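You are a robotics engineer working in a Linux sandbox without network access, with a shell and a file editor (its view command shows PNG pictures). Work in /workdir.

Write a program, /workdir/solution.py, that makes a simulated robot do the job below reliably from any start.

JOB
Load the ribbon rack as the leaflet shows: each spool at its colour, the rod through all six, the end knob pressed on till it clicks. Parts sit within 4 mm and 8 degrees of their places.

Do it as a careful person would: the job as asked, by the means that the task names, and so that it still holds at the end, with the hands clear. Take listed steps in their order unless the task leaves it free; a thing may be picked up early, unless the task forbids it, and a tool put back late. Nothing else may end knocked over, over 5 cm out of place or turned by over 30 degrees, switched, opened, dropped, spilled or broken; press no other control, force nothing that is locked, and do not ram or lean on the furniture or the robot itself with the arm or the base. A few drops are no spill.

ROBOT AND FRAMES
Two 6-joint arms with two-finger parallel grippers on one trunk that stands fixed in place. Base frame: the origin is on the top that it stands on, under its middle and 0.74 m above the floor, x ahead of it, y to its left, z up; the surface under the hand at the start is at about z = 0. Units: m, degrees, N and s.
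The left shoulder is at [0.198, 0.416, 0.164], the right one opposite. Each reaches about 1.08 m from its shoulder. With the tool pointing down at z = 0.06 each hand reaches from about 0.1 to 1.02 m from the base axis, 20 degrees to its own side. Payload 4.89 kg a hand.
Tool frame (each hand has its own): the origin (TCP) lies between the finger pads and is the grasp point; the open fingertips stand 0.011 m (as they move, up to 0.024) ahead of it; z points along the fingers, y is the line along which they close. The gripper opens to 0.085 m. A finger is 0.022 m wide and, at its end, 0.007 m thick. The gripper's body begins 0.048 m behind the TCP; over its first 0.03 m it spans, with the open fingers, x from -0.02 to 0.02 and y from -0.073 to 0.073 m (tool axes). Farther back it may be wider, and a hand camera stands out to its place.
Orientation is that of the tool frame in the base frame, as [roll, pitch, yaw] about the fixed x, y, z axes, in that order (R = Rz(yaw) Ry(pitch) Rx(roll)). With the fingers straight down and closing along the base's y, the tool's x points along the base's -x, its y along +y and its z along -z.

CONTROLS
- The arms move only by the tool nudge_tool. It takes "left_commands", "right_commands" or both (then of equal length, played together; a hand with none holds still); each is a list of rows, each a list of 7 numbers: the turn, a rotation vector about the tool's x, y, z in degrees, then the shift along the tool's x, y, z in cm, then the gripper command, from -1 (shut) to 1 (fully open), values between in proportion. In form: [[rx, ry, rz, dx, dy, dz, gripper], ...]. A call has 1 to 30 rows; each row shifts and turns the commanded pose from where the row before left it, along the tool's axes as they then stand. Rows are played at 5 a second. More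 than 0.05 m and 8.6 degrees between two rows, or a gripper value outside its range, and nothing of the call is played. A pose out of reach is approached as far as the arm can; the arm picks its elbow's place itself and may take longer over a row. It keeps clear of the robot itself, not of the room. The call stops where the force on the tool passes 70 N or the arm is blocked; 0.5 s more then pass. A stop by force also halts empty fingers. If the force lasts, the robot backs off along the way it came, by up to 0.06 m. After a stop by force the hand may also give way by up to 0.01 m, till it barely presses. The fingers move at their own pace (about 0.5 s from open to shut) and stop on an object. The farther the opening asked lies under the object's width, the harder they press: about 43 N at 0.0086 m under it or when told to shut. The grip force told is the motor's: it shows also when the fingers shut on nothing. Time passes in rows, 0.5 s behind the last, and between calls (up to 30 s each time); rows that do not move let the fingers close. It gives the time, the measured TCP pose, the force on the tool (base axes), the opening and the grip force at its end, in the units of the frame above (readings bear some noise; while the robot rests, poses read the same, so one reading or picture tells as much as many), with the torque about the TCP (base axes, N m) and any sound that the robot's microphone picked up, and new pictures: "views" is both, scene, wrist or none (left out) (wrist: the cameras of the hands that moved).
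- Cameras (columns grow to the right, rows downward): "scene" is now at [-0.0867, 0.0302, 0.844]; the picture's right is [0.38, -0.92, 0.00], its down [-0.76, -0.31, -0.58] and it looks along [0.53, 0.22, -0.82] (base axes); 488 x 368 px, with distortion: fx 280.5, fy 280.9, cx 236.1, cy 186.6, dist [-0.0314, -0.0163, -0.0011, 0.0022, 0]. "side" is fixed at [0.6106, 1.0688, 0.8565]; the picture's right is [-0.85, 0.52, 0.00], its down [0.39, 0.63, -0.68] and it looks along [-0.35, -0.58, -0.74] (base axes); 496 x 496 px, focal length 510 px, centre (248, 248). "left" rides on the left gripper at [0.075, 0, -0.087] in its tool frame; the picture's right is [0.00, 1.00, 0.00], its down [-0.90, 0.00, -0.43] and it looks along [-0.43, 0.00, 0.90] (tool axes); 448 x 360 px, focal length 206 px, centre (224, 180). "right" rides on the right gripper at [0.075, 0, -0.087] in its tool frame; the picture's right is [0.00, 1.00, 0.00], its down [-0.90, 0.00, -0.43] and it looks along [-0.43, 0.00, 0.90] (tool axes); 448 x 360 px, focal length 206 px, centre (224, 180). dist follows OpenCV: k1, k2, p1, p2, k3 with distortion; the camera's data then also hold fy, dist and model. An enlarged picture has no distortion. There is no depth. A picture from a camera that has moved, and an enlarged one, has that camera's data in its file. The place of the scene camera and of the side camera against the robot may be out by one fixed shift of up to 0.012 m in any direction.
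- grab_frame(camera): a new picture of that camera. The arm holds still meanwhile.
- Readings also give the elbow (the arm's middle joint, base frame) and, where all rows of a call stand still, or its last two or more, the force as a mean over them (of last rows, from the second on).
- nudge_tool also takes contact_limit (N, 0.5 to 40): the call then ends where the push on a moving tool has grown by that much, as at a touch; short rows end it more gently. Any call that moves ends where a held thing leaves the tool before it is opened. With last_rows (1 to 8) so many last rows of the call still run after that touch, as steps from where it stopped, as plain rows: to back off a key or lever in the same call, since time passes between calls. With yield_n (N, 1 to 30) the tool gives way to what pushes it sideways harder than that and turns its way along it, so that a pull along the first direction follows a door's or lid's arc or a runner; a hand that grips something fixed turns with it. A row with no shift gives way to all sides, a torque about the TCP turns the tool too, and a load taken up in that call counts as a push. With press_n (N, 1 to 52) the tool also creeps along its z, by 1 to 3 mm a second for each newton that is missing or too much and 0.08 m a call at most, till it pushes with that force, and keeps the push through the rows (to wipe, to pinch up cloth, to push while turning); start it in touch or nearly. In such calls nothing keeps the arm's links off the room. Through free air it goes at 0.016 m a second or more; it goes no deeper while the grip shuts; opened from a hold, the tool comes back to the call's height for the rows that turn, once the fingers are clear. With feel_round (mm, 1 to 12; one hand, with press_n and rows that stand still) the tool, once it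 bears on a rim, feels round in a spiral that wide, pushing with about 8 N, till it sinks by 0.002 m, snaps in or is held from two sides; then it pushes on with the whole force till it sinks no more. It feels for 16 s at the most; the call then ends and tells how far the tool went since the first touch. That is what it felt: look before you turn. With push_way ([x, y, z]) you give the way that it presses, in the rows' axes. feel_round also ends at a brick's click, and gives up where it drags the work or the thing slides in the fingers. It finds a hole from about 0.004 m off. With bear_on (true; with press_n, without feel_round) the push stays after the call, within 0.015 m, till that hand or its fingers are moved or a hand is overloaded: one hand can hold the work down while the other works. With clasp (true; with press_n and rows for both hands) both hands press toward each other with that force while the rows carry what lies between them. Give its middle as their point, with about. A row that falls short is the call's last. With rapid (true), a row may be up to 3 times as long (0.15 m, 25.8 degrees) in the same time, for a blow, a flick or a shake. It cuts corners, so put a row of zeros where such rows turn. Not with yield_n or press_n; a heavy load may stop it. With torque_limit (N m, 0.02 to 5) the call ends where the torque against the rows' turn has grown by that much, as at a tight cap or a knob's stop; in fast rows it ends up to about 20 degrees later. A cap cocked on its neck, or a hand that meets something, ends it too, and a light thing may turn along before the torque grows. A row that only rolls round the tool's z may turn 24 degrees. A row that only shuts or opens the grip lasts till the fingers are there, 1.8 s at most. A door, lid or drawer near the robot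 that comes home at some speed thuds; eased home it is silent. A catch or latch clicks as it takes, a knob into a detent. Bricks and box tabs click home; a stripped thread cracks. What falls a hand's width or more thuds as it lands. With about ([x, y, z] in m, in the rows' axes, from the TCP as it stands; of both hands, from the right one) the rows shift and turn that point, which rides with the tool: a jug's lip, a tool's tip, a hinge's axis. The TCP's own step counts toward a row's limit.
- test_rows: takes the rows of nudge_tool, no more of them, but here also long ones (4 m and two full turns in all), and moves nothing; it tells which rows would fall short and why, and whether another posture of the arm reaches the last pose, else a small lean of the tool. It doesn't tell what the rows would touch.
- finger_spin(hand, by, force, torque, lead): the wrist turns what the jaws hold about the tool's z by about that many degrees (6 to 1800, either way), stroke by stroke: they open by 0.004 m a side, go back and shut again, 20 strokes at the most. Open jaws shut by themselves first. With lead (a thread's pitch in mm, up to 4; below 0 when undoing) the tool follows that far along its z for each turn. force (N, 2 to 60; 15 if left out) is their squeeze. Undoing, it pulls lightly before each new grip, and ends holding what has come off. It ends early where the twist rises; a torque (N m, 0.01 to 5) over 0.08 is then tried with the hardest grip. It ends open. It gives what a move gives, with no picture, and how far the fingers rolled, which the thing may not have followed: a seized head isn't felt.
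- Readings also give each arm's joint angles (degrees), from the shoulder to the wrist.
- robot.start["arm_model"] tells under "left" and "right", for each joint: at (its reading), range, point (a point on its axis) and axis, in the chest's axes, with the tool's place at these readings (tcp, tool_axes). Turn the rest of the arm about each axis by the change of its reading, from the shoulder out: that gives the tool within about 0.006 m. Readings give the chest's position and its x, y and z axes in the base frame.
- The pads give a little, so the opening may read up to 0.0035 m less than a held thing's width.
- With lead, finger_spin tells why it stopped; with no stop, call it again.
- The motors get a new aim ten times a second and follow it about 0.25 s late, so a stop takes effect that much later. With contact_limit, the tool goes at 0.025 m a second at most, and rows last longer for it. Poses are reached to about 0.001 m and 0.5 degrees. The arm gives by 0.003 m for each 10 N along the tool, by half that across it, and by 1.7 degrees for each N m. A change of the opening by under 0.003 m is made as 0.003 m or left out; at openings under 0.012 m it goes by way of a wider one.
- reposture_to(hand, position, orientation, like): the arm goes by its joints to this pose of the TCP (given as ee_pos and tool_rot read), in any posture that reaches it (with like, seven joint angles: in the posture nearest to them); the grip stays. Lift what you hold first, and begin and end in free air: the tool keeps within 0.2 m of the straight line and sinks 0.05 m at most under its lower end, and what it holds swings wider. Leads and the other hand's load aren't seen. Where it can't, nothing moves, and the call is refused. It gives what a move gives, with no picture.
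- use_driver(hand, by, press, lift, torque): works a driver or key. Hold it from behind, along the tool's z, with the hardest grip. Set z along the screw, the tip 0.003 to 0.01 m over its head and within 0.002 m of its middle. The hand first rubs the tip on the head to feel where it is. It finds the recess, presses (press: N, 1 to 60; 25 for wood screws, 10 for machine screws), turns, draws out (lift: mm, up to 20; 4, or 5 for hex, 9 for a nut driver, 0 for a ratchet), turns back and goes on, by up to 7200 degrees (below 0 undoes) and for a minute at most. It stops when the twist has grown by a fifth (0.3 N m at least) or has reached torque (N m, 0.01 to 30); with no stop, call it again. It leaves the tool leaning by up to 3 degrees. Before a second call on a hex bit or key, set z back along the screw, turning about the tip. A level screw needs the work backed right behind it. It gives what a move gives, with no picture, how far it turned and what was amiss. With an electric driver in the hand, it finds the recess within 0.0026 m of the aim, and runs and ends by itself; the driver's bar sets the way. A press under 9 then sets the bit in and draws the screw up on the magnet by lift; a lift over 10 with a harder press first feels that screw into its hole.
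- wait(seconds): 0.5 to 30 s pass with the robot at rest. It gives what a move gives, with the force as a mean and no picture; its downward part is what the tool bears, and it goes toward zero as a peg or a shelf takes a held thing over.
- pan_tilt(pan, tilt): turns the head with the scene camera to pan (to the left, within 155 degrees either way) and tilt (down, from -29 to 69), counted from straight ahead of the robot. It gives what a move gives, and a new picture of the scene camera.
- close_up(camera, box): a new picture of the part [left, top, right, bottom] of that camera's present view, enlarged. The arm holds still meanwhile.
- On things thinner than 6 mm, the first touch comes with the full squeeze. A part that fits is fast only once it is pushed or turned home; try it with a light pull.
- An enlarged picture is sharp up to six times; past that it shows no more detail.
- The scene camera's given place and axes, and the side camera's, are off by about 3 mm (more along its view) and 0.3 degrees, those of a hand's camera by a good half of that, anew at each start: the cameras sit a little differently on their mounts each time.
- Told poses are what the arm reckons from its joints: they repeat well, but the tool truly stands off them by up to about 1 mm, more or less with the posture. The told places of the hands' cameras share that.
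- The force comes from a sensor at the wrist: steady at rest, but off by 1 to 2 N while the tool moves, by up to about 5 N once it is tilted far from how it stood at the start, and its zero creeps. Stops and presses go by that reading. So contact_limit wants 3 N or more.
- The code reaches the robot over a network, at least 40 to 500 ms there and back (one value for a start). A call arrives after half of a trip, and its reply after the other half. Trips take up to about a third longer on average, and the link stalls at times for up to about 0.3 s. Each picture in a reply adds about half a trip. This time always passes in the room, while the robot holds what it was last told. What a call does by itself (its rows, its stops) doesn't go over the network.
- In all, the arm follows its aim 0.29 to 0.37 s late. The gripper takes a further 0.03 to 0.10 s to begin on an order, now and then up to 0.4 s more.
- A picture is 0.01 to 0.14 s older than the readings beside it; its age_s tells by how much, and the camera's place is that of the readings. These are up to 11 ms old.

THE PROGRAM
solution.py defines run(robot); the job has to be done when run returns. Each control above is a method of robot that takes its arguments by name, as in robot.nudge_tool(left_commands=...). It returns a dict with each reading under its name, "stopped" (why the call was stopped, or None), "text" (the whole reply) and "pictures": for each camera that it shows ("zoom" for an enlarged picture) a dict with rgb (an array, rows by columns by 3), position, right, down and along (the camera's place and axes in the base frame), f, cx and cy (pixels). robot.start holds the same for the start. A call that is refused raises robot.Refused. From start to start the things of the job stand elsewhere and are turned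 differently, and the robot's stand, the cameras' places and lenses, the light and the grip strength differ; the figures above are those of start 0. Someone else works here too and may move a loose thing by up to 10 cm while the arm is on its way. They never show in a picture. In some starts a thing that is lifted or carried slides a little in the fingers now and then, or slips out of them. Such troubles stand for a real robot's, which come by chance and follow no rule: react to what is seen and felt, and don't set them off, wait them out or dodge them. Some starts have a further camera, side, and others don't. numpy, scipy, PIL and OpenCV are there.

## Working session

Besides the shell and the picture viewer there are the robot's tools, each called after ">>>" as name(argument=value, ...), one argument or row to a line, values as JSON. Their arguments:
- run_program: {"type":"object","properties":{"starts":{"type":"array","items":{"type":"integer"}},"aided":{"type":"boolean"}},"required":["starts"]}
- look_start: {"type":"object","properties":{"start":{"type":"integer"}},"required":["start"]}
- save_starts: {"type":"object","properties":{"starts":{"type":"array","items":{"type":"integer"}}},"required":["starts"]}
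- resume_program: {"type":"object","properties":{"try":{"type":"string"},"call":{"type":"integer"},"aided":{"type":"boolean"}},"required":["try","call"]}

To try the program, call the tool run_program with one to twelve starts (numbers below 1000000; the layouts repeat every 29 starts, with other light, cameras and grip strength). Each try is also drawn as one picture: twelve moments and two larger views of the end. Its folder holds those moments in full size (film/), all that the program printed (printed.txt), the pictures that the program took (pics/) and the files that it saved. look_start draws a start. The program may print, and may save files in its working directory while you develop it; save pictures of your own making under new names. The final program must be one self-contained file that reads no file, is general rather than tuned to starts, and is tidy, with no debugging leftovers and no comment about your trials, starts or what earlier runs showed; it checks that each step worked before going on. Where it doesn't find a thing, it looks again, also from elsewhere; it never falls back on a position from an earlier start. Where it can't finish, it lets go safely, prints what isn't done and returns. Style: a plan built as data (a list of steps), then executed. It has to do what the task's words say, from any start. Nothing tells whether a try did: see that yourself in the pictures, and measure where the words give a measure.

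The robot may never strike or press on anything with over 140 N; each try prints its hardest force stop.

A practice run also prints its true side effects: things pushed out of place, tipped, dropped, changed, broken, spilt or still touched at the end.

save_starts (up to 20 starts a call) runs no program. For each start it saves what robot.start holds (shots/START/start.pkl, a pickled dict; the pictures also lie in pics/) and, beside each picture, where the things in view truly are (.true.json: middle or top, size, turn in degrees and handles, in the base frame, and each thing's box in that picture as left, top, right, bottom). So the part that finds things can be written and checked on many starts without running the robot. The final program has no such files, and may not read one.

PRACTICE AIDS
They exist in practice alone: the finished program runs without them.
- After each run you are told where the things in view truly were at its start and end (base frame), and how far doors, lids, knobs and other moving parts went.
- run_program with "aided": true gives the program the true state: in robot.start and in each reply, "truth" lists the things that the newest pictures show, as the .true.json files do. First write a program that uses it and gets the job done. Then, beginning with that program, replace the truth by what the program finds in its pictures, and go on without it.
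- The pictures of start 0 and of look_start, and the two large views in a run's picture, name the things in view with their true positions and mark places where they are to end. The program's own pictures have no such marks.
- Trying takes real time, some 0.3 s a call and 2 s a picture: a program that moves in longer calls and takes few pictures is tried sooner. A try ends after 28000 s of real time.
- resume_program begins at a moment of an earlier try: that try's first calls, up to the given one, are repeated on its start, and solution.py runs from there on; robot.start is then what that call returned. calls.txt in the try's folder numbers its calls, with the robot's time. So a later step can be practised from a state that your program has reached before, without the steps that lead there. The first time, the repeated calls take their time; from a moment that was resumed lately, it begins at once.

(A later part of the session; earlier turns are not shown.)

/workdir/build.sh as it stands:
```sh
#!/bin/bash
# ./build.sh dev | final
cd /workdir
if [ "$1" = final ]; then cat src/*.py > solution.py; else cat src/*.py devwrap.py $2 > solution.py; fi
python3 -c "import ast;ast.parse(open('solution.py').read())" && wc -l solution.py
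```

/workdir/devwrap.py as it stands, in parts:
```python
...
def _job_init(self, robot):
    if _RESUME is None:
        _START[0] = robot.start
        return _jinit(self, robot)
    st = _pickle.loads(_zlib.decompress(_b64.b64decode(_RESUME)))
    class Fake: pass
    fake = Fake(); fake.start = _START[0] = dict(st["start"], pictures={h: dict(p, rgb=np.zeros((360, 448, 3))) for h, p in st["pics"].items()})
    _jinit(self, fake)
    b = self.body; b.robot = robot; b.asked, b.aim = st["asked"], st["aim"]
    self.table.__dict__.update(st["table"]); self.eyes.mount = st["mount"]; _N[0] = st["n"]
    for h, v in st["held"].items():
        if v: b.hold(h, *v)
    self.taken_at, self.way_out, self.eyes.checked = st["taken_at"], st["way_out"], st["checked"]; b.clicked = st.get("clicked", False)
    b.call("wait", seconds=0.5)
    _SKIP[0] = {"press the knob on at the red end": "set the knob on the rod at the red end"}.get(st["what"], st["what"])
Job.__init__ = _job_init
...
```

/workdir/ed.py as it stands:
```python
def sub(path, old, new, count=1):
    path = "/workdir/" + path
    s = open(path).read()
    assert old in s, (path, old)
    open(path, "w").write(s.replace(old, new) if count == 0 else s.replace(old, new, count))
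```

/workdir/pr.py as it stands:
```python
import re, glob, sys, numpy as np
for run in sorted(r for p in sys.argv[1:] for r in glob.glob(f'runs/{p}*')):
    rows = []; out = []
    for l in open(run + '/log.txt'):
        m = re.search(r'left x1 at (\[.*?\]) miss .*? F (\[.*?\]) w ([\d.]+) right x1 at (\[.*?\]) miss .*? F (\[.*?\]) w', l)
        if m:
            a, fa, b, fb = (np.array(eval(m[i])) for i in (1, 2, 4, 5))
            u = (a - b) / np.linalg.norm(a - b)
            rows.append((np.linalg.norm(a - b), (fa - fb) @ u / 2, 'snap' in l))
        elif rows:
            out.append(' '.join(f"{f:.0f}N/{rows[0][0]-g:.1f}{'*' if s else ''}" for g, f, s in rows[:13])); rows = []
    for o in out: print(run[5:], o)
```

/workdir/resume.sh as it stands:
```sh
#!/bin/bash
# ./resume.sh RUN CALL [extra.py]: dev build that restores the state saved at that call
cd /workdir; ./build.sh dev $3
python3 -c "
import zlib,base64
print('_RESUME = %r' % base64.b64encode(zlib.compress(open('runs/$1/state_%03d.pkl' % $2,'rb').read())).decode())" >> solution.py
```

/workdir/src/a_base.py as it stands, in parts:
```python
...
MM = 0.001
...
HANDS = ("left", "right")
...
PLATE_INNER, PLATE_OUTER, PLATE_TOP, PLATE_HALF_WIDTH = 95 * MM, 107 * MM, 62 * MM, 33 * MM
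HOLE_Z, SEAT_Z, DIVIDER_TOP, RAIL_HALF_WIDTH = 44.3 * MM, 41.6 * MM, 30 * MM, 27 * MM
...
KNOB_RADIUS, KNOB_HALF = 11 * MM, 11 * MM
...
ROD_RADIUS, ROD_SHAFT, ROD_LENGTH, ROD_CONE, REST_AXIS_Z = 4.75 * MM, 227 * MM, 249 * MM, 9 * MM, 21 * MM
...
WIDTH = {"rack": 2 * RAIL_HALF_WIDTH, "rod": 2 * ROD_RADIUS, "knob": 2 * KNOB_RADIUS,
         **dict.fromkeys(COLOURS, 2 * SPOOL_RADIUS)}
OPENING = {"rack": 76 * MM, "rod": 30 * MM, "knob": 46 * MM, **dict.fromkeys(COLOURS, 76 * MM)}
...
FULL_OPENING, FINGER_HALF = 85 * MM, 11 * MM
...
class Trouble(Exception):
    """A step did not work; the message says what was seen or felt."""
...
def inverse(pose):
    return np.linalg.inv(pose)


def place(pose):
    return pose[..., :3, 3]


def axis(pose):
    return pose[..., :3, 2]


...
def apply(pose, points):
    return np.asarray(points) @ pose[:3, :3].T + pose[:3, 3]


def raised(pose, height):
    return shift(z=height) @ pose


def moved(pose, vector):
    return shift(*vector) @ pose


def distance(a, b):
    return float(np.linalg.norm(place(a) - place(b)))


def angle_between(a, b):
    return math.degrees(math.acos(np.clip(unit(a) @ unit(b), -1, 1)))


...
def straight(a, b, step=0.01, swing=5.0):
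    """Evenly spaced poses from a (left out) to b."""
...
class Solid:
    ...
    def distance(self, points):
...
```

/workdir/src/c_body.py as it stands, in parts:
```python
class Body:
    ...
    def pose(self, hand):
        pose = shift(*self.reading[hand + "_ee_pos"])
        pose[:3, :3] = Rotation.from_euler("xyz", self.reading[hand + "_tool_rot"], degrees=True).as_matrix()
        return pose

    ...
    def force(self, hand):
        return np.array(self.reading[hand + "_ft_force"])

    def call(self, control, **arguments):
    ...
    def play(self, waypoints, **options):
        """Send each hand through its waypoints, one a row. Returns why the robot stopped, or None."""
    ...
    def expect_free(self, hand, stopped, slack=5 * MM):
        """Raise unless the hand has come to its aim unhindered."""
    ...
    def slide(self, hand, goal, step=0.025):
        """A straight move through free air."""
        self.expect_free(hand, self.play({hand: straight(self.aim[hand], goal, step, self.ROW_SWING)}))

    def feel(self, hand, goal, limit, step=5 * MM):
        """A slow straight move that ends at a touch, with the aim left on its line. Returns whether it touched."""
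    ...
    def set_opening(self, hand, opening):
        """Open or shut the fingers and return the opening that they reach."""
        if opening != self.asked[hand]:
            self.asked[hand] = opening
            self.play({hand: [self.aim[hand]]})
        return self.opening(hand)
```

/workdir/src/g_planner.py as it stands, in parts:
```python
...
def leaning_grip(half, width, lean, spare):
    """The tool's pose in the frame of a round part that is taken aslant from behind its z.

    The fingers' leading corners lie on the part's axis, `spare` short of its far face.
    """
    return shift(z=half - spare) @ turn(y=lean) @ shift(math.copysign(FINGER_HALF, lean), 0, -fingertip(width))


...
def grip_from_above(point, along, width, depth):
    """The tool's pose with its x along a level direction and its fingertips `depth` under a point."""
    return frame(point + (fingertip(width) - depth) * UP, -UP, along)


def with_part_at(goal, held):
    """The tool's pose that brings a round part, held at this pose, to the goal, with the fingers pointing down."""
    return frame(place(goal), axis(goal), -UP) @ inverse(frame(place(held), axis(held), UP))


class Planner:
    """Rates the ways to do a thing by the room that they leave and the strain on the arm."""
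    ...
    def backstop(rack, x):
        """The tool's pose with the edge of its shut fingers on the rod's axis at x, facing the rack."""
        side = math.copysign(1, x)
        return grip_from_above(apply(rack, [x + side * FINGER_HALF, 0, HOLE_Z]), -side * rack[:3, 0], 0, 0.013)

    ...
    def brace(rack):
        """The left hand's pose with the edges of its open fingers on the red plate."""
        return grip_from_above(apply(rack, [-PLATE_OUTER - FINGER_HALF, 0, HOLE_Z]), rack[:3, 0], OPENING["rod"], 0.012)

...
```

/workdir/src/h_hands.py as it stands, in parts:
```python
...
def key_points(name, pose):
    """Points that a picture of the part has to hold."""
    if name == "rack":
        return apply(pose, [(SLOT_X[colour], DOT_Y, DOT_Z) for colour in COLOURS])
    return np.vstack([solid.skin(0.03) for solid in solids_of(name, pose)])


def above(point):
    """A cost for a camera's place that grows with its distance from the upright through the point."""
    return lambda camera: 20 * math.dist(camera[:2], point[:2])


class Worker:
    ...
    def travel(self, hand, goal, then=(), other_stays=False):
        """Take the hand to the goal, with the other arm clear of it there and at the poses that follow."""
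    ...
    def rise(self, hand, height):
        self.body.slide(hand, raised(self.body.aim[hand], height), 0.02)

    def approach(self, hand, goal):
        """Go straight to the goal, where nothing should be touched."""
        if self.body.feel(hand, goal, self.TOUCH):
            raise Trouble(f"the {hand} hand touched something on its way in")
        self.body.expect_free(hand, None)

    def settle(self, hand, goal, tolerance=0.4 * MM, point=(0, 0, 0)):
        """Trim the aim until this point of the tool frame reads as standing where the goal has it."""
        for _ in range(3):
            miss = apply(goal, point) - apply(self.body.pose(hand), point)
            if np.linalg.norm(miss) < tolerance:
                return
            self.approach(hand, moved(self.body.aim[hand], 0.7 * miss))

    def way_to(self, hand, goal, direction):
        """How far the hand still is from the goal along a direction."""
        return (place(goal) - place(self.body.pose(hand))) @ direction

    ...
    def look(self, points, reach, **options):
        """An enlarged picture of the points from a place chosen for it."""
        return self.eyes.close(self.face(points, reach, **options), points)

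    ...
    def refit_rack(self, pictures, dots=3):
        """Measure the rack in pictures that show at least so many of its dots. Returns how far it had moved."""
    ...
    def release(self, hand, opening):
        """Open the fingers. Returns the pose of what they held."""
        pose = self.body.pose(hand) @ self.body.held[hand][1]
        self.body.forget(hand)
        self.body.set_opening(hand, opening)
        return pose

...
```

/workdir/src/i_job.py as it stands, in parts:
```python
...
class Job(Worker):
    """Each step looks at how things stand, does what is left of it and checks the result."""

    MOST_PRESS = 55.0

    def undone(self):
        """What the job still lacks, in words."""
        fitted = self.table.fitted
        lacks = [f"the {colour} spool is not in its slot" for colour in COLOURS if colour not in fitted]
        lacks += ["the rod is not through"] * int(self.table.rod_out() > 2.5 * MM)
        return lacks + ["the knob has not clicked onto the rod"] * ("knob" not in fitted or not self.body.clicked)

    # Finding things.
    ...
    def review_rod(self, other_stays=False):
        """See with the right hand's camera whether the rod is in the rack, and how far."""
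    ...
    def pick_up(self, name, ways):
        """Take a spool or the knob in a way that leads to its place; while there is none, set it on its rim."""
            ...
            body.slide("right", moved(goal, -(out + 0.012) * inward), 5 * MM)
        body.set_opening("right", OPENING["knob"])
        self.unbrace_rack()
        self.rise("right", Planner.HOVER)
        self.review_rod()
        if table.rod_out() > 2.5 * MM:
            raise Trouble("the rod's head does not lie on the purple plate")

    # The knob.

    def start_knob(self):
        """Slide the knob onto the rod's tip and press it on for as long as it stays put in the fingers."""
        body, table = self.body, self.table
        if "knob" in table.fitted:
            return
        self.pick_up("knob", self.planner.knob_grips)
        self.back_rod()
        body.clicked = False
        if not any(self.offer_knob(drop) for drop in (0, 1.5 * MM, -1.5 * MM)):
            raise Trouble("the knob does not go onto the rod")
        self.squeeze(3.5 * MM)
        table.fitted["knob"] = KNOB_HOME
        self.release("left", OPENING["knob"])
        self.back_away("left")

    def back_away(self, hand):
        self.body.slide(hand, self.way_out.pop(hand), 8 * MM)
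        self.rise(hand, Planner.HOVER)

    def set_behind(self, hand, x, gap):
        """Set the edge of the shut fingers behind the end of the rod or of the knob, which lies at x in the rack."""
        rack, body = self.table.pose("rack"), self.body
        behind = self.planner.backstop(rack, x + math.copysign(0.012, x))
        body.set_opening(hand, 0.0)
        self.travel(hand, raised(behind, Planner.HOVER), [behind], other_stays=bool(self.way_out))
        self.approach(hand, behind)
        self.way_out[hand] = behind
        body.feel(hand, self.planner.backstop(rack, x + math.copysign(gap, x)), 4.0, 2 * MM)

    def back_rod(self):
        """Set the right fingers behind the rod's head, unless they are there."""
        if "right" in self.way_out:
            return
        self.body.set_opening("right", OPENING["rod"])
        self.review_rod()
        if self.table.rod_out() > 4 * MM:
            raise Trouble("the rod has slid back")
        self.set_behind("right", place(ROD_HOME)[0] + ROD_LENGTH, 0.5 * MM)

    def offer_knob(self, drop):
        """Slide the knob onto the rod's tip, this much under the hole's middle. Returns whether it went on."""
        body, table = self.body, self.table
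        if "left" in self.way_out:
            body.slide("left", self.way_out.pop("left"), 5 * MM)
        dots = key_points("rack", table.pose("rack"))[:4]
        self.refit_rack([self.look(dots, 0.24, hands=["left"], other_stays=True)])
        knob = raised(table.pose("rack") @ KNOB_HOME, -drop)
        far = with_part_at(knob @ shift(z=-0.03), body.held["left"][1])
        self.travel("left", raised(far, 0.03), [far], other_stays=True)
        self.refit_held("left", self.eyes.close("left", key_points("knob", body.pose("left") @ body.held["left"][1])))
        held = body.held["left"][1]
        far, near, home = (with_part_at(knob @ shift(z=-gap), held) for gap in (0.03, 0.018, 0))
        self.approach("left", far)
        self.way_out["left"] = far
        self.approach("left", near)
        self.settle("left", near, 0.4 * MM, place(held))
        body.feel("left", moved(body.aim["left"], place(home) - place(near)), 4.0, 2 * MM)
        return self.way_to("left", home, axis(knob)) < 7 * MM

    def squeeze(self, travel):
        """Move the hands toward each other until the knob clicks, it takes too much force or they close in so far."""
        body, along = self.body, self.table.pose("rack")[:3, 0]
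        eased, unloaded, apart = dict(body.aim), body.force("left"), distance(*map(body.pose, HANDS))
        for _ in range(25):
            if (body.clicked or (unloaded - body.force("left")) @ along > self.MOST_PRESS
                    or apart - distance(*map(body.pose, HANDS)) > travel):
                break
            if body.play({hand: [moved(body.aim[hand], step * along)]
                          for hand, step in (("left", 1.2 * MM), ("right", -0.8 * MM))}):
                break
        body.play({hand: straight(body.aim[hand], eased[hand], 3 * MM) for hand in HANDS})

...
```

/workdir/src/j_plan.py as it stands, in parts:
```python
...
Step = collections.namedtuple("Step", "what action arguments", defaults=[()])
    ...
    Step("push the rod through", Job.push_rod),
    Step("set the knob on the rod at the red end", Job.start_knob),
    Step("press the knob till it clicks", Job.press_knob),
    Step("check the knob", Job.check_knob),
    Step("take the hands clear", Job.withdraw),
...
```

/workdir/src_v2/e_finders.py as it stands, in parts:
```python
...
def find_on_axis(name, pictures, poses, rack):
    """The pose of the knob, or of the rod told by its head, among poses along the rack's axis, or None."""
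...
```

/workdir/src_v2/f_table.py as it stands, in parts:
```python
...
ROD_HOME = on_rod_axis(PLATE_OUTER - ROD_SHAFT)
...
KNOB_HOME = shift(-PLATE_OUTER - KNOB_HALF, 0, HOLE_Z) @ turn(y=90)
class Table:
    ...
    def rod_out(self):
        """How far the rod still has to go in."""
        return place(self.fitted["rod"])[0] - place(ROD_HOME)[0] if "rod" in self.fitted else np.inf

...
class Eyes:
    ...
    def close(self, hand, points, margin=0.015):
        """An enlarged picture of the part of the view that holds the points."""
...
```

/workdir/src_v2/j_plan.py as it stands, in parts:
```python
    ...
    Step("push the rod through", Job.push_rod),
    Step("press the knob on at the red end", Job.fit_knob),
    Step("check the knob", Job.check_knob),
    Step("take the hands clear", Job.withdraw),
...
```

```bash
cd /workdir && python3 pr.py 016 017 018 019 && ls runs | tail -20 && grep -n "def fingertip" -A8 src/b_arm.py
```

```text
016_start58 2N/0.0 3N/0.7 4N/0.8 8N/1.4 10N/1.5 13N/1.6 16N/1.8 17N/2.0 20N/2.2 24N/3.6*
016_start59 4N/0.0 6N/0.5 8N/1.3*
016_start65 7N/0.0 9N/0.2 12N/0.3 15N/1.4*
016_start74 3N/0.0 5N/0.6 7N/1.3 11N/2.4 12N/2.6 15N/2.8*
016_start75 3N/0.0 5N/0.9 8N/1.1 9N/1.5 11N/2.8*
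016_start77 5N/0.0 6N/0.2 10N/0.5 12N/1.5 13N/2.8*
016_start78 3N/0.0 4N/0.9 7N/1.7 10N/1.7 13N/2.0 15N/2.3 18N/3.2*
016_start79 3N/0.0 3N/0.0 6N/0.9 9N/1.3 12N/1.8*
016_start81 4N/0.0 6N/0.1 9N/0.5 11N/0.7 13N/1.9 15N/2.4 18N/2.7 19N/3.5 22N/4.8*
016_start83 1N/0.0 1N/2.3 4N/2.6 7N/2.9 10N/3.3 13N/3.4 14N/4.5 16N/6.6 18N/6.8 20N/7.7 21N/9.4*
016_start84 4N/0.0 7N/0.4 9N/0.6 12N/1.0 14N/1.5 17N/1.9 17N/3.1*
016_start85 4N/0.0 6N/0.1 9N/0.4 13N/0.7 15N/1.0 16N/2.8 18N/2.9 17N/6.3 20N/6.4 23N/6.7 28N/6.8 29N/6.8 34N/7.0
016_start85 0N/0.0 4N/0.4 4N/2.7 7N/3.1 10N/3.2 15N/3.4 16N/3.5 20N/3.7 23N/3.8 26N/4.0 31N/4.4 34N/4.5 38N/4.6
016_start85 3N/0.0 4N/0.1 9N/0.3 11N/0.4 15N/0.5 19N/0.7 23N/1.0 27N/1.3 28N/1.3 33N/1.5 35N/1.5 40N/1.7 42N/2.1
016_start85 4N/0.0 7N/0.3 9N/0.7 13N/1.0 15N/1.4 16N/2.9 18N/3.4 20N/4.4 21N/5.6*
015_start81
015_start83
015_start84
015_start85
016_start58
016_start59
016_start65
016_start74
016_start75
016_start77
016_start78
016_start79
016_start81
016_start83
016_start84
016_start85
017_start85
018_start85
019_start85
020_start85
5:def fingertip(opening):
6-    """How far the fingertips stand ahead of the TCP at this opening."""
7-    return math.sqrt(0.0575 ** 2 - (opening / 2 - 0.0055) ** 2) - 0.033
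8-
9-
10-def finger_balls(opening):
11-    """Points on both fingers and their links, in the tool frame."""
12-    tip, inner = fingertip(opening), opening / 2
13-    pad = [(inner + out, tip - back) for back, thick in ((0, 7 * MM), (0.009, 8 * MM), (0.018, 0.01), (0.028, 0.013))
```

```bash
cd /workdir && cp -r src src_v2b && python3 - <<'EOF'
import re
from ed import sub
s = open('src/i_job.py').read()
a = s.index("    # The knob.\n")
new = '''    # The knob.

    def fit_knob(self):
        """Press the knob onto the rod's tip, with the right fingers behind the rod's head, until it clicks."""
        body, table = self.body, self.table
        if "knob" in table.fitted:
            return
        self.pick_up("knob", self.planner.knob_grips)
        self.back_rod()
        body.clicked = False
        if not any(self.offer_knob(drop) for drop in (0, 1.5 * MM, -1.5 * MM)):
            raise Trouble("the knob does not go onto the rod")
        self.squeeze(self.HELD_PRESS)
        self.release("left", WIDTH["knob"] + 8 * MM)
        if not body.clicked:
            self.push_knob()
        if not body.clicked:
            raise Trouble("the knob does not click")
        table.fitted["knob"] = KNOB_HOME
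        body.expect_free("left", body.play({hand: straight(body.aim[hand], self.way_out.pop(hand)) for hand in HANDS}))
        for hand in HANDS:
            self.rise(hand, Planner.HOVER)

    def back_rod(self):
        """Set the shut right fingers behind the rod's head."""
        body, table = self.body, self.table
        body.set_opening("right", OPENING["rod"])
        self.review_rod()
        if table.rod_out() > 4 * MM:
            raise Trouble("the rod has slid back")
        rack, end = table.pose("rack"), place(ROD_HOME)[0] + ROD_LENGTH
        behind = self.planner.backstop(rack, end + 0.012)
        body.set_opening("right", 0.0)
        self.travel("right", raised(behind, Planner.HOVER), [behind])
        self.approach("right", behind)
        self.way_out["right"] = behind
        body.feel("right", self.planner.backstop(rack, end + 0.5 * MM), self.TOUCH, 2 * MM)

''' + s[s.index("    def offer_knob"):s.index("    def squeeze")] + '''    def squeeze(self, most):
        """Move the hands toward each other until the knob clicks or they press so hard; ease off where they stand."""
        body, along = self.body, self.table.pose("rack")[:3, 0]
        aims, poses, unloaded = dict(body.aim), {hand: body.pose(hand) for hand in HANDS}, body.force("left")
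        for _ in range(25):
            steps = {"left": 1.2 * MM * along, "right": -0.8 * MM * along}
            stopped = body.play({hand: [moved(body.aim[hand], steps[hand])] for hand in HANDS})
            if body.clicked or stopped or (unloaded - body.force("left")) @ along > most:
                break
        eased = {hand: moved(aims[hand], -self.way_to(hand, poses[hand], along) * along) for hand in HANDS}
        body.play({hand: straight(body.aim[hand], eased[hand], 3 * MM) for hand in HANDS})

    def push_knob(self):
        """Press the knob, which hangs on the rod's tip, home with the corners of the shut left fingers."""
        body, knob = self.body, self.table.pose("rack") @ KNOB_HOME
        lean = angle_between(axis(body.aim["left"]), axis(knob))
        behind, home = (with_part_at(knob, inverse(leaning_grip(KNOB_HALF, 0.0, lean, WIDTH["knob"] + gap)))
                        for gap in (8 * MM, 0))
        self.way_out["left"] = behind
        body.slide("left", behind, 8 * MM)
        body.set_opening("left", 0.0)
        self.settle("left", behind)
        body.feel("left", moved(body.aim["left"], place(home) - place(behind)), 4.0, 2 * MM)
        self.squeeze(self.MOST_PRESS)

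    def check_knob(self):
        """See that the knob sits on the rod, against the red plate."""
        table = self.table
        rack = table.pose("rack")
        picture = self.look(np.vstack([key_points("knob", rack @ KNOB_HOME), key_points("rack", rack)[:4]]), 0.22,
                            dislike=above(apply(rack, [-PLATE_OUTER - 0.02, -0.03, 0])))
        self.refit_rack([picture])
        rack = table.pose("rack")
        knob = find_on_axis("knob", [picture], [rack @ KNOB_HOME], rack)
        if knob is None or distance(knob, rack @ KNOB_HOME) > 4 * MM:
            table.fitted.pop("knob")
            raise Trouble("the knob does not sit against the red plate")
'''
s = s[:a] + new
s = s.replace("    MOST_PRESS = 55.0\n", "    HELD_PRESS, MOST_PRESS = 25.0, 55.0\n")
open('src/i_job.py', 'w').write(s)
sub('src/j_plan.py', '''    Step("set the knob on the rod at the red end", Job.start_knob),
    Step("press the knob till it clicks", Job.press_knob),
''', '''    Step("press the knob on at the red end", Job.fit_knob),
''')
sub('devwrap.py', '''{"press the knob on at the red end": "set the knob on the rod at the red end"}.get(st["what"], st["what"])''', 'st["what"]')
EOF
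diff src_v2/g_planner.py src/g_planner.py; tail -12 src_v2/i_job.py; for r in 58 81 83 85 78 84 74; do grep "== press the knob" runs/016_start$r/log.txt; done
cat > x_hang.py <<'EOF'

Job.HELD_PRESS = 7.0
_push = Job.push_knob
def _p(self):
    self.body.call("wait", seconds=3.0)
    rack = self.table.pose("rack")
    self.eyes.close("left", key_points("knob", rack @ KNOB_HOME))
    t = _TRUTH.get("rod end knob"); print("hanging:", t and (np.round(apply(inverse(rack), t["centre"]) * 1000, 1), t["tilt"]))
    _push(self)
Job.push_knob = _p
EOF
```

```text
69,70c69,70
<     def views(self, hand, target, reach, yaws=range(0, 360, 20), leans=(0, 20, -20), others=None):
<         """(cost, pose) of tool poses from which the camera sees the target past the fingers."""
---
>     def views(self, hand, points, reach, yaws=range(0, 360, 20), leans=(0, 20, -20), others=None):
>         """(cost, pose) of tool poses from which the camera sees the points past the fingers."""
72c72
<         poses = [downward(*target, *way) @ shift(*-(CAMERA_PLACE + reach * CLEAR_SIGHT)) for way in ways]
---
>         poses = [downward(*middle_of(points), *way) @ shift(*-(CAMERA_PLACE + reach * CLEAR_SIGHT)) for way in ways]
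74c74,77
<         return list(zip(cost + [abs(lean) / 60 for _, lean in ways], poses))
---
>         sights = np.array([apply(inverse(pose), points) for pose in poses]) - CAMERA_PLACE
>         slopes = sights[..., :2] / sights[..., 2:]
>         hidden = np.abs(slopes - slopes.clip(*CLEAR_SLOPES)).max((1, 2))
>         return list(zip(cost + 5 * hidden + [abs(lean) / 60 for _, lean in ways], poses))
76c79
<     def view(self, target, reach, hands=HANDS, dislike=lambda camera: 0, **options):
---
>     def view(self, points, reach, hands=HANDS, dislike=lambda camera: 0, **options):
79c82
<                               for hand in hands for cost, pose in self.views(hand, target, reach, **options)], "look")
---
>                               for hand in hands for cost, pose in self.views(hand, points, reach, **options)], "look")
163,164c166,168
<         """The right hand's pose with the edge of its shut fingers on the rod's axis at x."""
<         return grip_from_above(apply(rack, [x + FINGER_HALF, 0, HOLE_Z]), -rack[:3, 0], 0, 0.013)
---
>         """The tool's pose with the edge of its shut fingers on the rod's axis at x, facing the rack."""
>         side = math.copysign(1, x)
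>         return grip_from_above(apply(rack, [x + side * FINGER_HALF, 0, HOLE_Z]), -side * rack[:3, 0], 0, 0.013)
198c202
<                   worst("left", lambda rack: [self.brace(rack)], OPENING["rod"]),
---
>                   worst("left", lambda rack: [self.brace(rack), self.backstop(rack, -0.145)], OPENING["rod"]),
    def check_knob(self):
        """See that the knob sits on the rod, against the red plate."""
        table = self.table
        rack = table.pose("rack")
        picture = self.look(np.vstack([key_points("knob", rack @ KNOB_HOME), key_points("rack", rack)[:4]]), 0.22,
                            dislike=above(apply(rack, [-PLATE_OUTER - 0.02, -0.03, 0])))
        self.refit_rack([picture])
        rack = table.pose("rack")
        knob = find_on_axis("knob", [picture], [rack @ KNOB_HOME], rack)
        if knob is None or distance(knob, rack @ KNOB_HOME) > 4 * MM:
            table.fitted.pop("knob")
            raise Trouble("the knob does not sit against the red plate")
== press the knob on at the red end (call 305, cpu 14)
== press the knob on at the red end (call 354, cpu 16)
== press the knob on at the red end (call 275, cpu 11)
== press the knob on at the red end (call 304, cpu 18)
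== press the knob on at the red end (call 360, cpu 19)
== press the knob on at the red end (call 300, cpu 15)
== press the knob on at the red end (call 432, cpu 17)
== press the knob on at the red end (call 298, cpu 14)
== press the knob on at the red end (call 296, cpu 14)
== press the knob on at the red end (call 301, cpu 14)
```

```bash
cd /workdir && python3 - <<'EOF'
from ed import sub
sub('src/g_planner.py', '''        """The tool's pose with the edge of its shut fingers on the rod's axis at x, facing the rack."""
        side = math.copysign(1, x)
        return grip_from_above(apply(rack, [x + side * FINGER_HALF, 0, HOLE_Z]), -side * rack[:3, 0], 0, 0.013)
''', '''        """The right hand's pose with the edge of its shut fingers on the rod's axis at x."""
        return grip_from_above(apply(rack, [x + FINGER_HALF, 0, HOLE_Z]), -rack[:3, 0], 0, 0.013)
''')
sub('src/g_planner.py', '[self.brace(rack), self.backstop(rack, -0.145)]', '[self.brace(rack)]')
EOF
./resume.sh 016_start85 300 x_hang.py
```

```text
2027 solution.py
```

>>> resume_program(
  try="016_start85",
  call=300,
  aided=true,
)

```text
start 85: the program ran to its end; ended at 720 s after 56 calls; force stops 0; side effects: none; picture: runs/021_start85/film.png
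truly, at the start (base frame, m): ribbon rack middle [0.379, -0.237, 0.04], turned -169.0 degrees; red ribbon spool middle [0.331, -0.603, 0.022], turned -128.0 degrees; orange ribbon spool middle [0.379, -0.024, 0.022], turned -90.0 degrees; yellow ribbon spool middle [0.202, -0.502, 0.02], turned 159.0 degrees; green ribbon spool middle [0.209, 0.082, 0.022], turned 169.0 degrees; blue ribbon spool middle [0.398, 0.093, 0.022], turned 18.0 degrees; purple ribbon spool middle [0.295, -0.058, 0.022], turned 72.0 degrees; spool rod middle [0.457, -0.446, 0.03], turned -180.0 degrees; rod end knob middle [0.422, -0.087, 0.02], turned 35.0 degrees; rod rest middle [0.456, -0.443, 0.02], turned -90.0 degrees; storage label middle [0.267, 0.225, 0.075], turned -90.0 degrees; ribbon rack leaflet middle [0.629, -0.242, 0.142], turned -90.0 degrees; label feeder middle [0.293, 0.225, 0.038], turned -90.0 degrees; grey work board middle [0.47, -0.243, 0.005], turned -90.0 degrees
truly, at the end (base frame, m): ribbon rack middle [0.327, -0.254, 0.04], turned -77.0 degrees; red ribbon spool middle [0.315, -0.174, 0.051], turned -167.0 degrees; orange ribbon spool middle [0.322, -0.206, 0.051], turned 13.0 degrees; yellow ribbon spool middle [0.329, -0.236, 0.051], turned 12.0 degrees; green ribbon spool middle [0.336, -0.268, 0.051], turned 12.0 degrees; blue ribbon spool middle [0.343, -0.299, 0.051], turned 12.0 degrees; purple ribbon spool middle [0.35, -0.33, 0.051], turned 12.0 degrees; spool rod middle [0.334, -0.257, 0.053], turned -168.0 degrees; rod end knob middle [0.307, -0.138, 0.053], turned 12.0 degrees; carton leaflet middle [0.516, 0.54, 0.133], turned -90.0 degrees; grey work board middle [0.47, -0.243, 0.005], turned -90.0 degrees; ribbon rack leaflet middle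 [0.629, -0.242, 0.142], turned -90.0 degrees; liner box middle [0.317, 0.45, 0.02], turned -2.0 degrees
hanging: (array([-119.7,    0.4,   44. ]), 90)
The rack is loaded and the knob has clicked.
```

```bash
cd /workdir && tail -42 runs/021_start85/log.txt | cut -c1-260; python3 pr.py 021
```

```text
  #320 t=661.5   left x15 at [296.2, -92.6, 96.2] miss [0.0, -0.1, -0.0] 0.23deg F [0.9, -1.9, -1.8] w 22.0  
  #321 t=None close_up {'camera': 'left', 'box': [178, 179, 276, 258]}   
    fit [298.1, -106.3, 83.0] z[0.22, -0.975, 0.019] yaw 12.8 moved [-1.4, 1.2, -0.2] found [0.82]
  #322 t=664.2  {'cl': 5.0} left x6 at [297.0, -93.3, 66.8] miss [-0.6, 0.7, 0.1] 0.38deg F [1.1, -2.1, -1.5] w 22.0  
  #323 t=665.8  {'cl': 5.0} left x3 at [299.9, -105.2, 66.9] miss [-0.3, 0.5, 0.2] 0.38deg F [1.1, -2.0, -1.7] w 22.0  
  #324 t=666.9  {'cl': 5.0} left x1 at [299.7, -105.2, 66.8] miss [-0.7, 0.8, 0.2] 0.38deg F [1.1, -1.8, -1.7] w 22.0  
  #325 t=668.1  {'cl': 5.0} left x1 at [300.7, -105.7, 66.9] miss [-0.0, 0.6, 0.4] 0.38deg F [1.1, -1.5, -2.1] w 22.0  
  #326 t=669.2  {'cl': 5.0} left x1 at [300.6, -105.7, 66.9] miss [0.3, 0.6, 0.6] 0.38deg F [1.1, -1.6, -2.1] w 22.0  
  #327 t=671.8  {'cl': 4.0} left x9 at [302.6, -119.3, 66.7] miss [-1.7, 4.6, 0.4] 0.38deg F [1.5, -1.5, -1.6] w 22.0 STOP touch 
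  #328 t=673.0   left x1 at [303.4, -120.7, 66.6] miss [-0.1, -0.3, 0.3] 0.50deg F [1.7, -1.6, -1.7] w 22.0 right x1 at [362.5, -390.0, 64.8] miss [0.6, -1.5, 0.3] 0.22deg F [-0.8, -1.5, -0.9] w 0.0  
  #329 t=674.1   left x1 at [303.5, -120.9, 66.6] miss [-0.2, 0.6, 0.3] 0.52deg F [0.0, 1.8, -1.0] w 22.0 right x1 at [362.2, -389.1, 64.7] miss [0.5, -1.4, 0.2] 0.22deg F [0.0, -3.8, -0.3] w 0.0  
  #330 t=675.3   left x1 at [303.6, -120.9, 66.6] miss [-0.4, 1.8, 0.3] 0.62deg F [-0.3, 2.9, -0.6] w 22.0 right x1 at [362.1, -389.0, 64.8] miss [0.6, -2.1, 0.3] 0.26deg F [1.0, -6.5, -0.5] w 0.0  
  #331 t=676.5   left x1 at [303.4, -121.3, 66.5] miss [-0.9, 2.6, 0.2] 0.42deg F [-1.6, 6.6, -0.4] w 22.0 right x1 at [362.5, -388.9, 65.0] miss [1.1, -2.8, 0.5] 0.49deg F [1.0, -9.6, -0.4] w 0.0  
  #332 t=677.7   left x1 at [303.5, -121.1, 66.5] miss [-0.2, 0.2, 0.2] 0.14deg F [0.9, -0.7, -1.6] w 22.0 right x1 at [362.5, -389.1, 64.9] miss [0.7, -0.9, 0.4] 0.22deg F [-0.7, -2.2, -0.7] w 0.0  
  #333 t=679.0   left x1 at [303.5, -121.0, 66.4] miss [-0.2, 0.3, 0.1] 0.14deg F [1.1, -1.7, -1.7] w 30.0  
  #334 t=682.9 wait {'seconds': 3.0}   
  #335 t=None close_up {'camera': 'left', 'box': [178, 181, 273, 257]}   
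  #336 t=685.2   left x4 at [296.7, -96.3, 67.8] miss [-0.2, -0.2, 0.4] 0.20deg F [1.0, -1.7, -1.7] w 30.0  
  #337 t=686.6   left x1 at [296.8, -96.3, 67.6] miss [-0.1, -0.2, 0.2] 0.26deg F [0.9, -2.1, -1.8] w 0.0  
  #338 t=688.4  {'cl': 4.0} left x4 at [297.9, -103.6, 67.0] miss [-0.7, 0.3, -0.4] 0.17deg F [1.1, 0.6, -2.1] w 0.0  
  #339 t=689.5   left x1 at [298.1, -103.9, 67.0] miss [-0.8, 1.2, -0.4] 0.22deg F [-0.7, 4.3, -1.6] w 0.0 right x1 at [362.4, -389.3, 65.1] miss [0.7, -1.9, 0.6] 0.28deg F [0.3, -6.8, -1.1] w 0.0  
  #340 t=690.7   left x1 at [298.7, -104.7, 67.1] miss [-0.5, 1.6, -0.3] 0.29deg F [-1.2, 6.8, -1.6] w 0.0 right x1 at [362.6, -389.9, 65.0] miss [1.1, -3.3, 0.5] 0.36deg F [0.8, -9.4, -1.1] w 0.0  
  #341 t=691.9   left x1 at [298.6, -104.7, 67.0] miss [-0.8, 2.8, -0.4] 0.44deg F [-2.7, 11.0, -1.0] w 0.0 right x1 at [362.9, -389.5, 65.4] miss [1.6, -3.6, 0.9] 0.57deg F [2.0, -13.4, -0.9] w 0.0  
  #342 t=693.0   left x1 at [298.7, -104.6, 67.0] miss [-1.0, 4.0, -0.4] 0.47deg F [-2.0, 12.2, -0.9] w 0.0 right x1 at [362.4, -389.5, 65.0] miss [1.3, -4.4, 0.5] 0.66deg F [2.7, -15.5, -0.7] w 0.0  
  #343 t=694.1   left x1 at [298.8, -105.0, 66.9] miss [-1.2, 4.8, -0.5] 0.66deg F [-3.5, 15.9, -0.5] w 0.0 right x1 at [362.6, -389.5, 65.9] miss [1.6, -5.2, 1.4] 0.75deg F [3.5, -18.9, -0.9] w 0.0  
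  #344 t=695.3   left x1 at [299.0, -106.0, 67.3] miss [-1.2, 5.0, -0.1] 0.73deg F [-3.0, 19.1, 0.4] w 0.0 right x1 at [362.6, -389.4, 65.5] miss [1.8, -5.9, 1.0] 0.84deg F [4.1, -20.9, -0.9] w 0.0  ['heard: snap']
  #345 t=696.6   left x2 at [298.5, -105.5, 67.3] miss [-0.7, 1.0, -0.1] 0.16deg F [-0.7, 4.2, -1.8] w 0.0 right x2 at [362.3, -389.8, 65.1] miss [0.4, -1.5, 0.6] 0.36deg F [0.6, -6.4, -0.9] w 0.0  
  #346 t=698.0   left x2 at [296.6, -96.3, 67.8] miss [-0.3, -0.2, 0.4] 0.20deg F [1.2, -1.8, -1.7] w 0.0 right x2 at [365.3, -400.7, 64.9] miss [0.7, -0.2, 0.4] 0.20deg F [-0.8, -0.6, -0.7] w 0.0  
  #347 t=700.0   left x5 at [296.7, -96.2, 152.5] miss [-0.2, -0.1, 0.1] 0.17deg F [0.7, -1.4, -1.6] w 0.0  
  #348 t=701.9   right x5 at [364.4, -400.5, 150.2] miss [-0.2, -0.0, 0.7] 0.20deg F [-0.4, -1.0, -1.2] w 0.0  
== check the knob (call 348, cpu 1)
  #349 t=709.0   left x30 at [528.9, 485.9, 359.7] miss [1.3, -0.5, -1.0] 0.38deg F [-0.2, 0.0, -1.0] w 0.0  
  #350 t=710.5   left x3 at [554.3, 548.8, 359.7] miss [1.6, -0.9, -1.0] 0.21deg F [0.2, 0.3, -0.7] w 0.0  
  #351 t=712.7   right x6 at [301.1, -231.1, 170.4] miss [0.3, -0.2, -0.6] 0.24deg F [-0.4, -0.8, -0.8] w 0.0  
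  #352 t=None close_up {'camera': 'right', 'box': [125, 15, 349, 195]}   
    fit [331.8, -253.2, 9.0] z[0.0, 0.0, 1.0] yaw -77.4 moved [0.1, -1.3, 0.0] found [1.0, 1.0, 1.0, 1.0]
    fit [306.2, -137.6, 53.2] z[0.218, -0.976, 0.0] yaw -77.4 moved [0.1, 0.5, -0.1] found [0.92]
== take the hands clear (call 352, cpu 1)
  #353 t=714.4   left x1 at [552.0, 550.0, 360.6] miss [-0.7, 0.3, -0.1] 0.22deg F [0.5, 0.6, -1.0] w 0.0  
  #354 t=716.4   left x1 at [552.0, 549.9, 361.4] miss [0.0, -0.1, 0.8] 0.17deg F [0.3, 0.8, -0.9] w 85.3  
  #355 t=718.5   right x6 at [322.0, -211.1, 375.6] miss [0.9, 0.3, 0.3] 0.29deg F [-1.0, -0.9, -1.7] w 0.0  
  #356 t=720.2   right x1 at [321.9, -211.0, 375.5] miss [-0.1, 0.1, -0.1] 0.18deg F [-1.1, -0.8, -1.6] w 85.3  
021_start85 -0N/0.0 3N/1.2 5N/1.3 8N/1.7 1N/1.3
021_start85 6N/0.0 8N/0.3 12N/0.6 14N/0.6 18N/1.0 20N/2.1*
```

```bash
cd /workdir && ./resume.sh 016_start58 305 x_hang.py
```

```text
2027 solution.py
```

>>> resume_program(
  try="016_start58",
  call=305,
  aided=true,
)

```text
start 58: the program ran to its end; ended at 694 s after 61 calls; force stops 0; side effects: none; picture: runs/022_start58/film.png
truly, at the start (base frame, m): ribbon rack middle [0.338, 0.327, 0.04], turned -107.0 degrees; red ribbon spool middle [0.203, 0.082, 0.02], turned -100.0 degrees; orange ribbon spool middle [0.399, 0.531, 0.022], turned 61.0 degrees; yellow ribbon spool middle [0.197, 0.18, 0.019], turned 55.0 degrees; green ribbon spool middle [0.319, 0.666, 0.022], turned 77.0 degrees; blue ribbon spool middle [0.4, 0.697, 0.022], turned 5.0 degrees; purple ribbon spool middle [0.256, 0.584, 0.022], turned 95.0 degrees; spool rod middle [0.458, 0.138, 0.03], turned 180.0 degrees; rod end knob middle [0.487, 0.533, 0.02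], turned 115.0 degrees; storage label middle [0.267, 0.825, 0.075], turned -90.0 degrees; label feeder middle [0.293, 0.825, 0.038], turned -90.0 degrees; washing soda box middle [0.317, 0.965, 0.018], turned 3.0 degrees; rod rest middle [0.457, 0.14, 0.02], turned -90.0 degrees; liner box middle [0.317, 1.05, 0.02], turned -2.0 degrees; polishing cloth middle [0.285, -0.185, 0.019], its own corners [[0.326, -0.287, 0.002], [0.292, -0.167, 0.001], [0.291, -0.086, 0.001], [0.172, -0.256, 0.001]], 35% lying open; grey work board middle [0.472, 0.34, 0.005], turned -90.0 degrees
truly, at the end (base frame, m): ribbon rack middle [0.338, 0.331, 0.04], turned -107.0 degrees; red ribbon spool middle [0.367, 0.407, 0.051], turned -17.0 degrees; orange ribbon spool middle [0.358, 0.375, 0.051], turned 163.0 degrees; yellow ribbon spool middle [0.349, 0.346, 0.051], turned 163.0 degrees; green ribbon spool middle [0.34, 0.315, 0.051], turned -17.0 degrees; blue ribbon spool middle [0.33, 0.284, 0.051], turned -17.0 degrees; purple ribbon spool middle [0.321, 0.254, 0.051], turned -17.0 degrees; spool rod middle [0.343, 0.325, 0.053], turned 163.0 degrees; rod end knob middle [0.378, 0.443, 0.053], turned 163.0 degrees; rod rest middle [0.457, 0.14, 0.02], turned -90.0 degrees; polishing cloth middle [0.285, -0.185, 0.019], its own corners [[0.326, -0.287, 0.002], [0.292, -0.167, 0.001], [0.291, -0.086, 0.001], [0.172, -0.256, 0.001]], 35% lying open; grey work board middle [0.472, 0.34, 0.005], turned -90.0 degrees; ribbon rack leaflet middle [0.631, 0.34, 0.142], turned -90.0 degrees
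hanging: (array([-118.4,    0.5,   44. ]), 90)
The rack is loaded and the knob has clicked.
```

```bash
cd /workdir && for r in 81 83 78 84 74; do echo $r; grep "== press the knob" runs/016_start$r/log.txt; done; python3 pr.py 022
```

```text
81
== press the knob on at the red end (call 275, cpu 11)
83
== press the knob on at the red end (call 304, cpu 18)
== press the knob on at the red end (call 360, cpu 19)
78
== press the knob on at the red end (call 298, cpu 14)
84
== press the knob on at the red end (call 296, cpu 14)
74
== press the knob on at the red end (call 301, cpu 14)
022_start58 2N/0.0 5N/0.2 9N/0.8 1N/0.0
022_start58 5N/0.0 7N/0.2 9N/0.5 11N/0.8 16N/1.3 17N/1.3 20N/2.2*
```

```bash
cd /workdir && grep -H "Could not" runs/016*/printed.txt; ./build.sh dev x_hang.py
```

```text
runs/016_start58/printed.txt:Could not push the rod through: the rack is not where it was.
runs/016_start58/printed.txt:Could not press the knob on at the red end: the knob does not lie in the fingers as it was taken.
runs/016_start59/printed.txt:Could not put the blue spool at its dot: the right hand fell short of its aim.
runs/016_start65/printed.txt:Could not put the yellow spool at its dot: the right hand was stopped on its way: stopped in row 2 (right hand): the held thing left the tool; the commanded pose is now the measured one.
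runs/016_start65/printed.txt:Could not let go: the yellow spool has slipped out of the fingers.
runs/016_start65/printed.txt:Could not check the knob: the left hand fell short of its aim.
runs/016_start83/printed.txt:Could not check the knob: the left hand fell short of its aim.
runs/016_start85/printed.txt:Could not press the knob on at the red end: the knob does not click.
2027 solution.py
```

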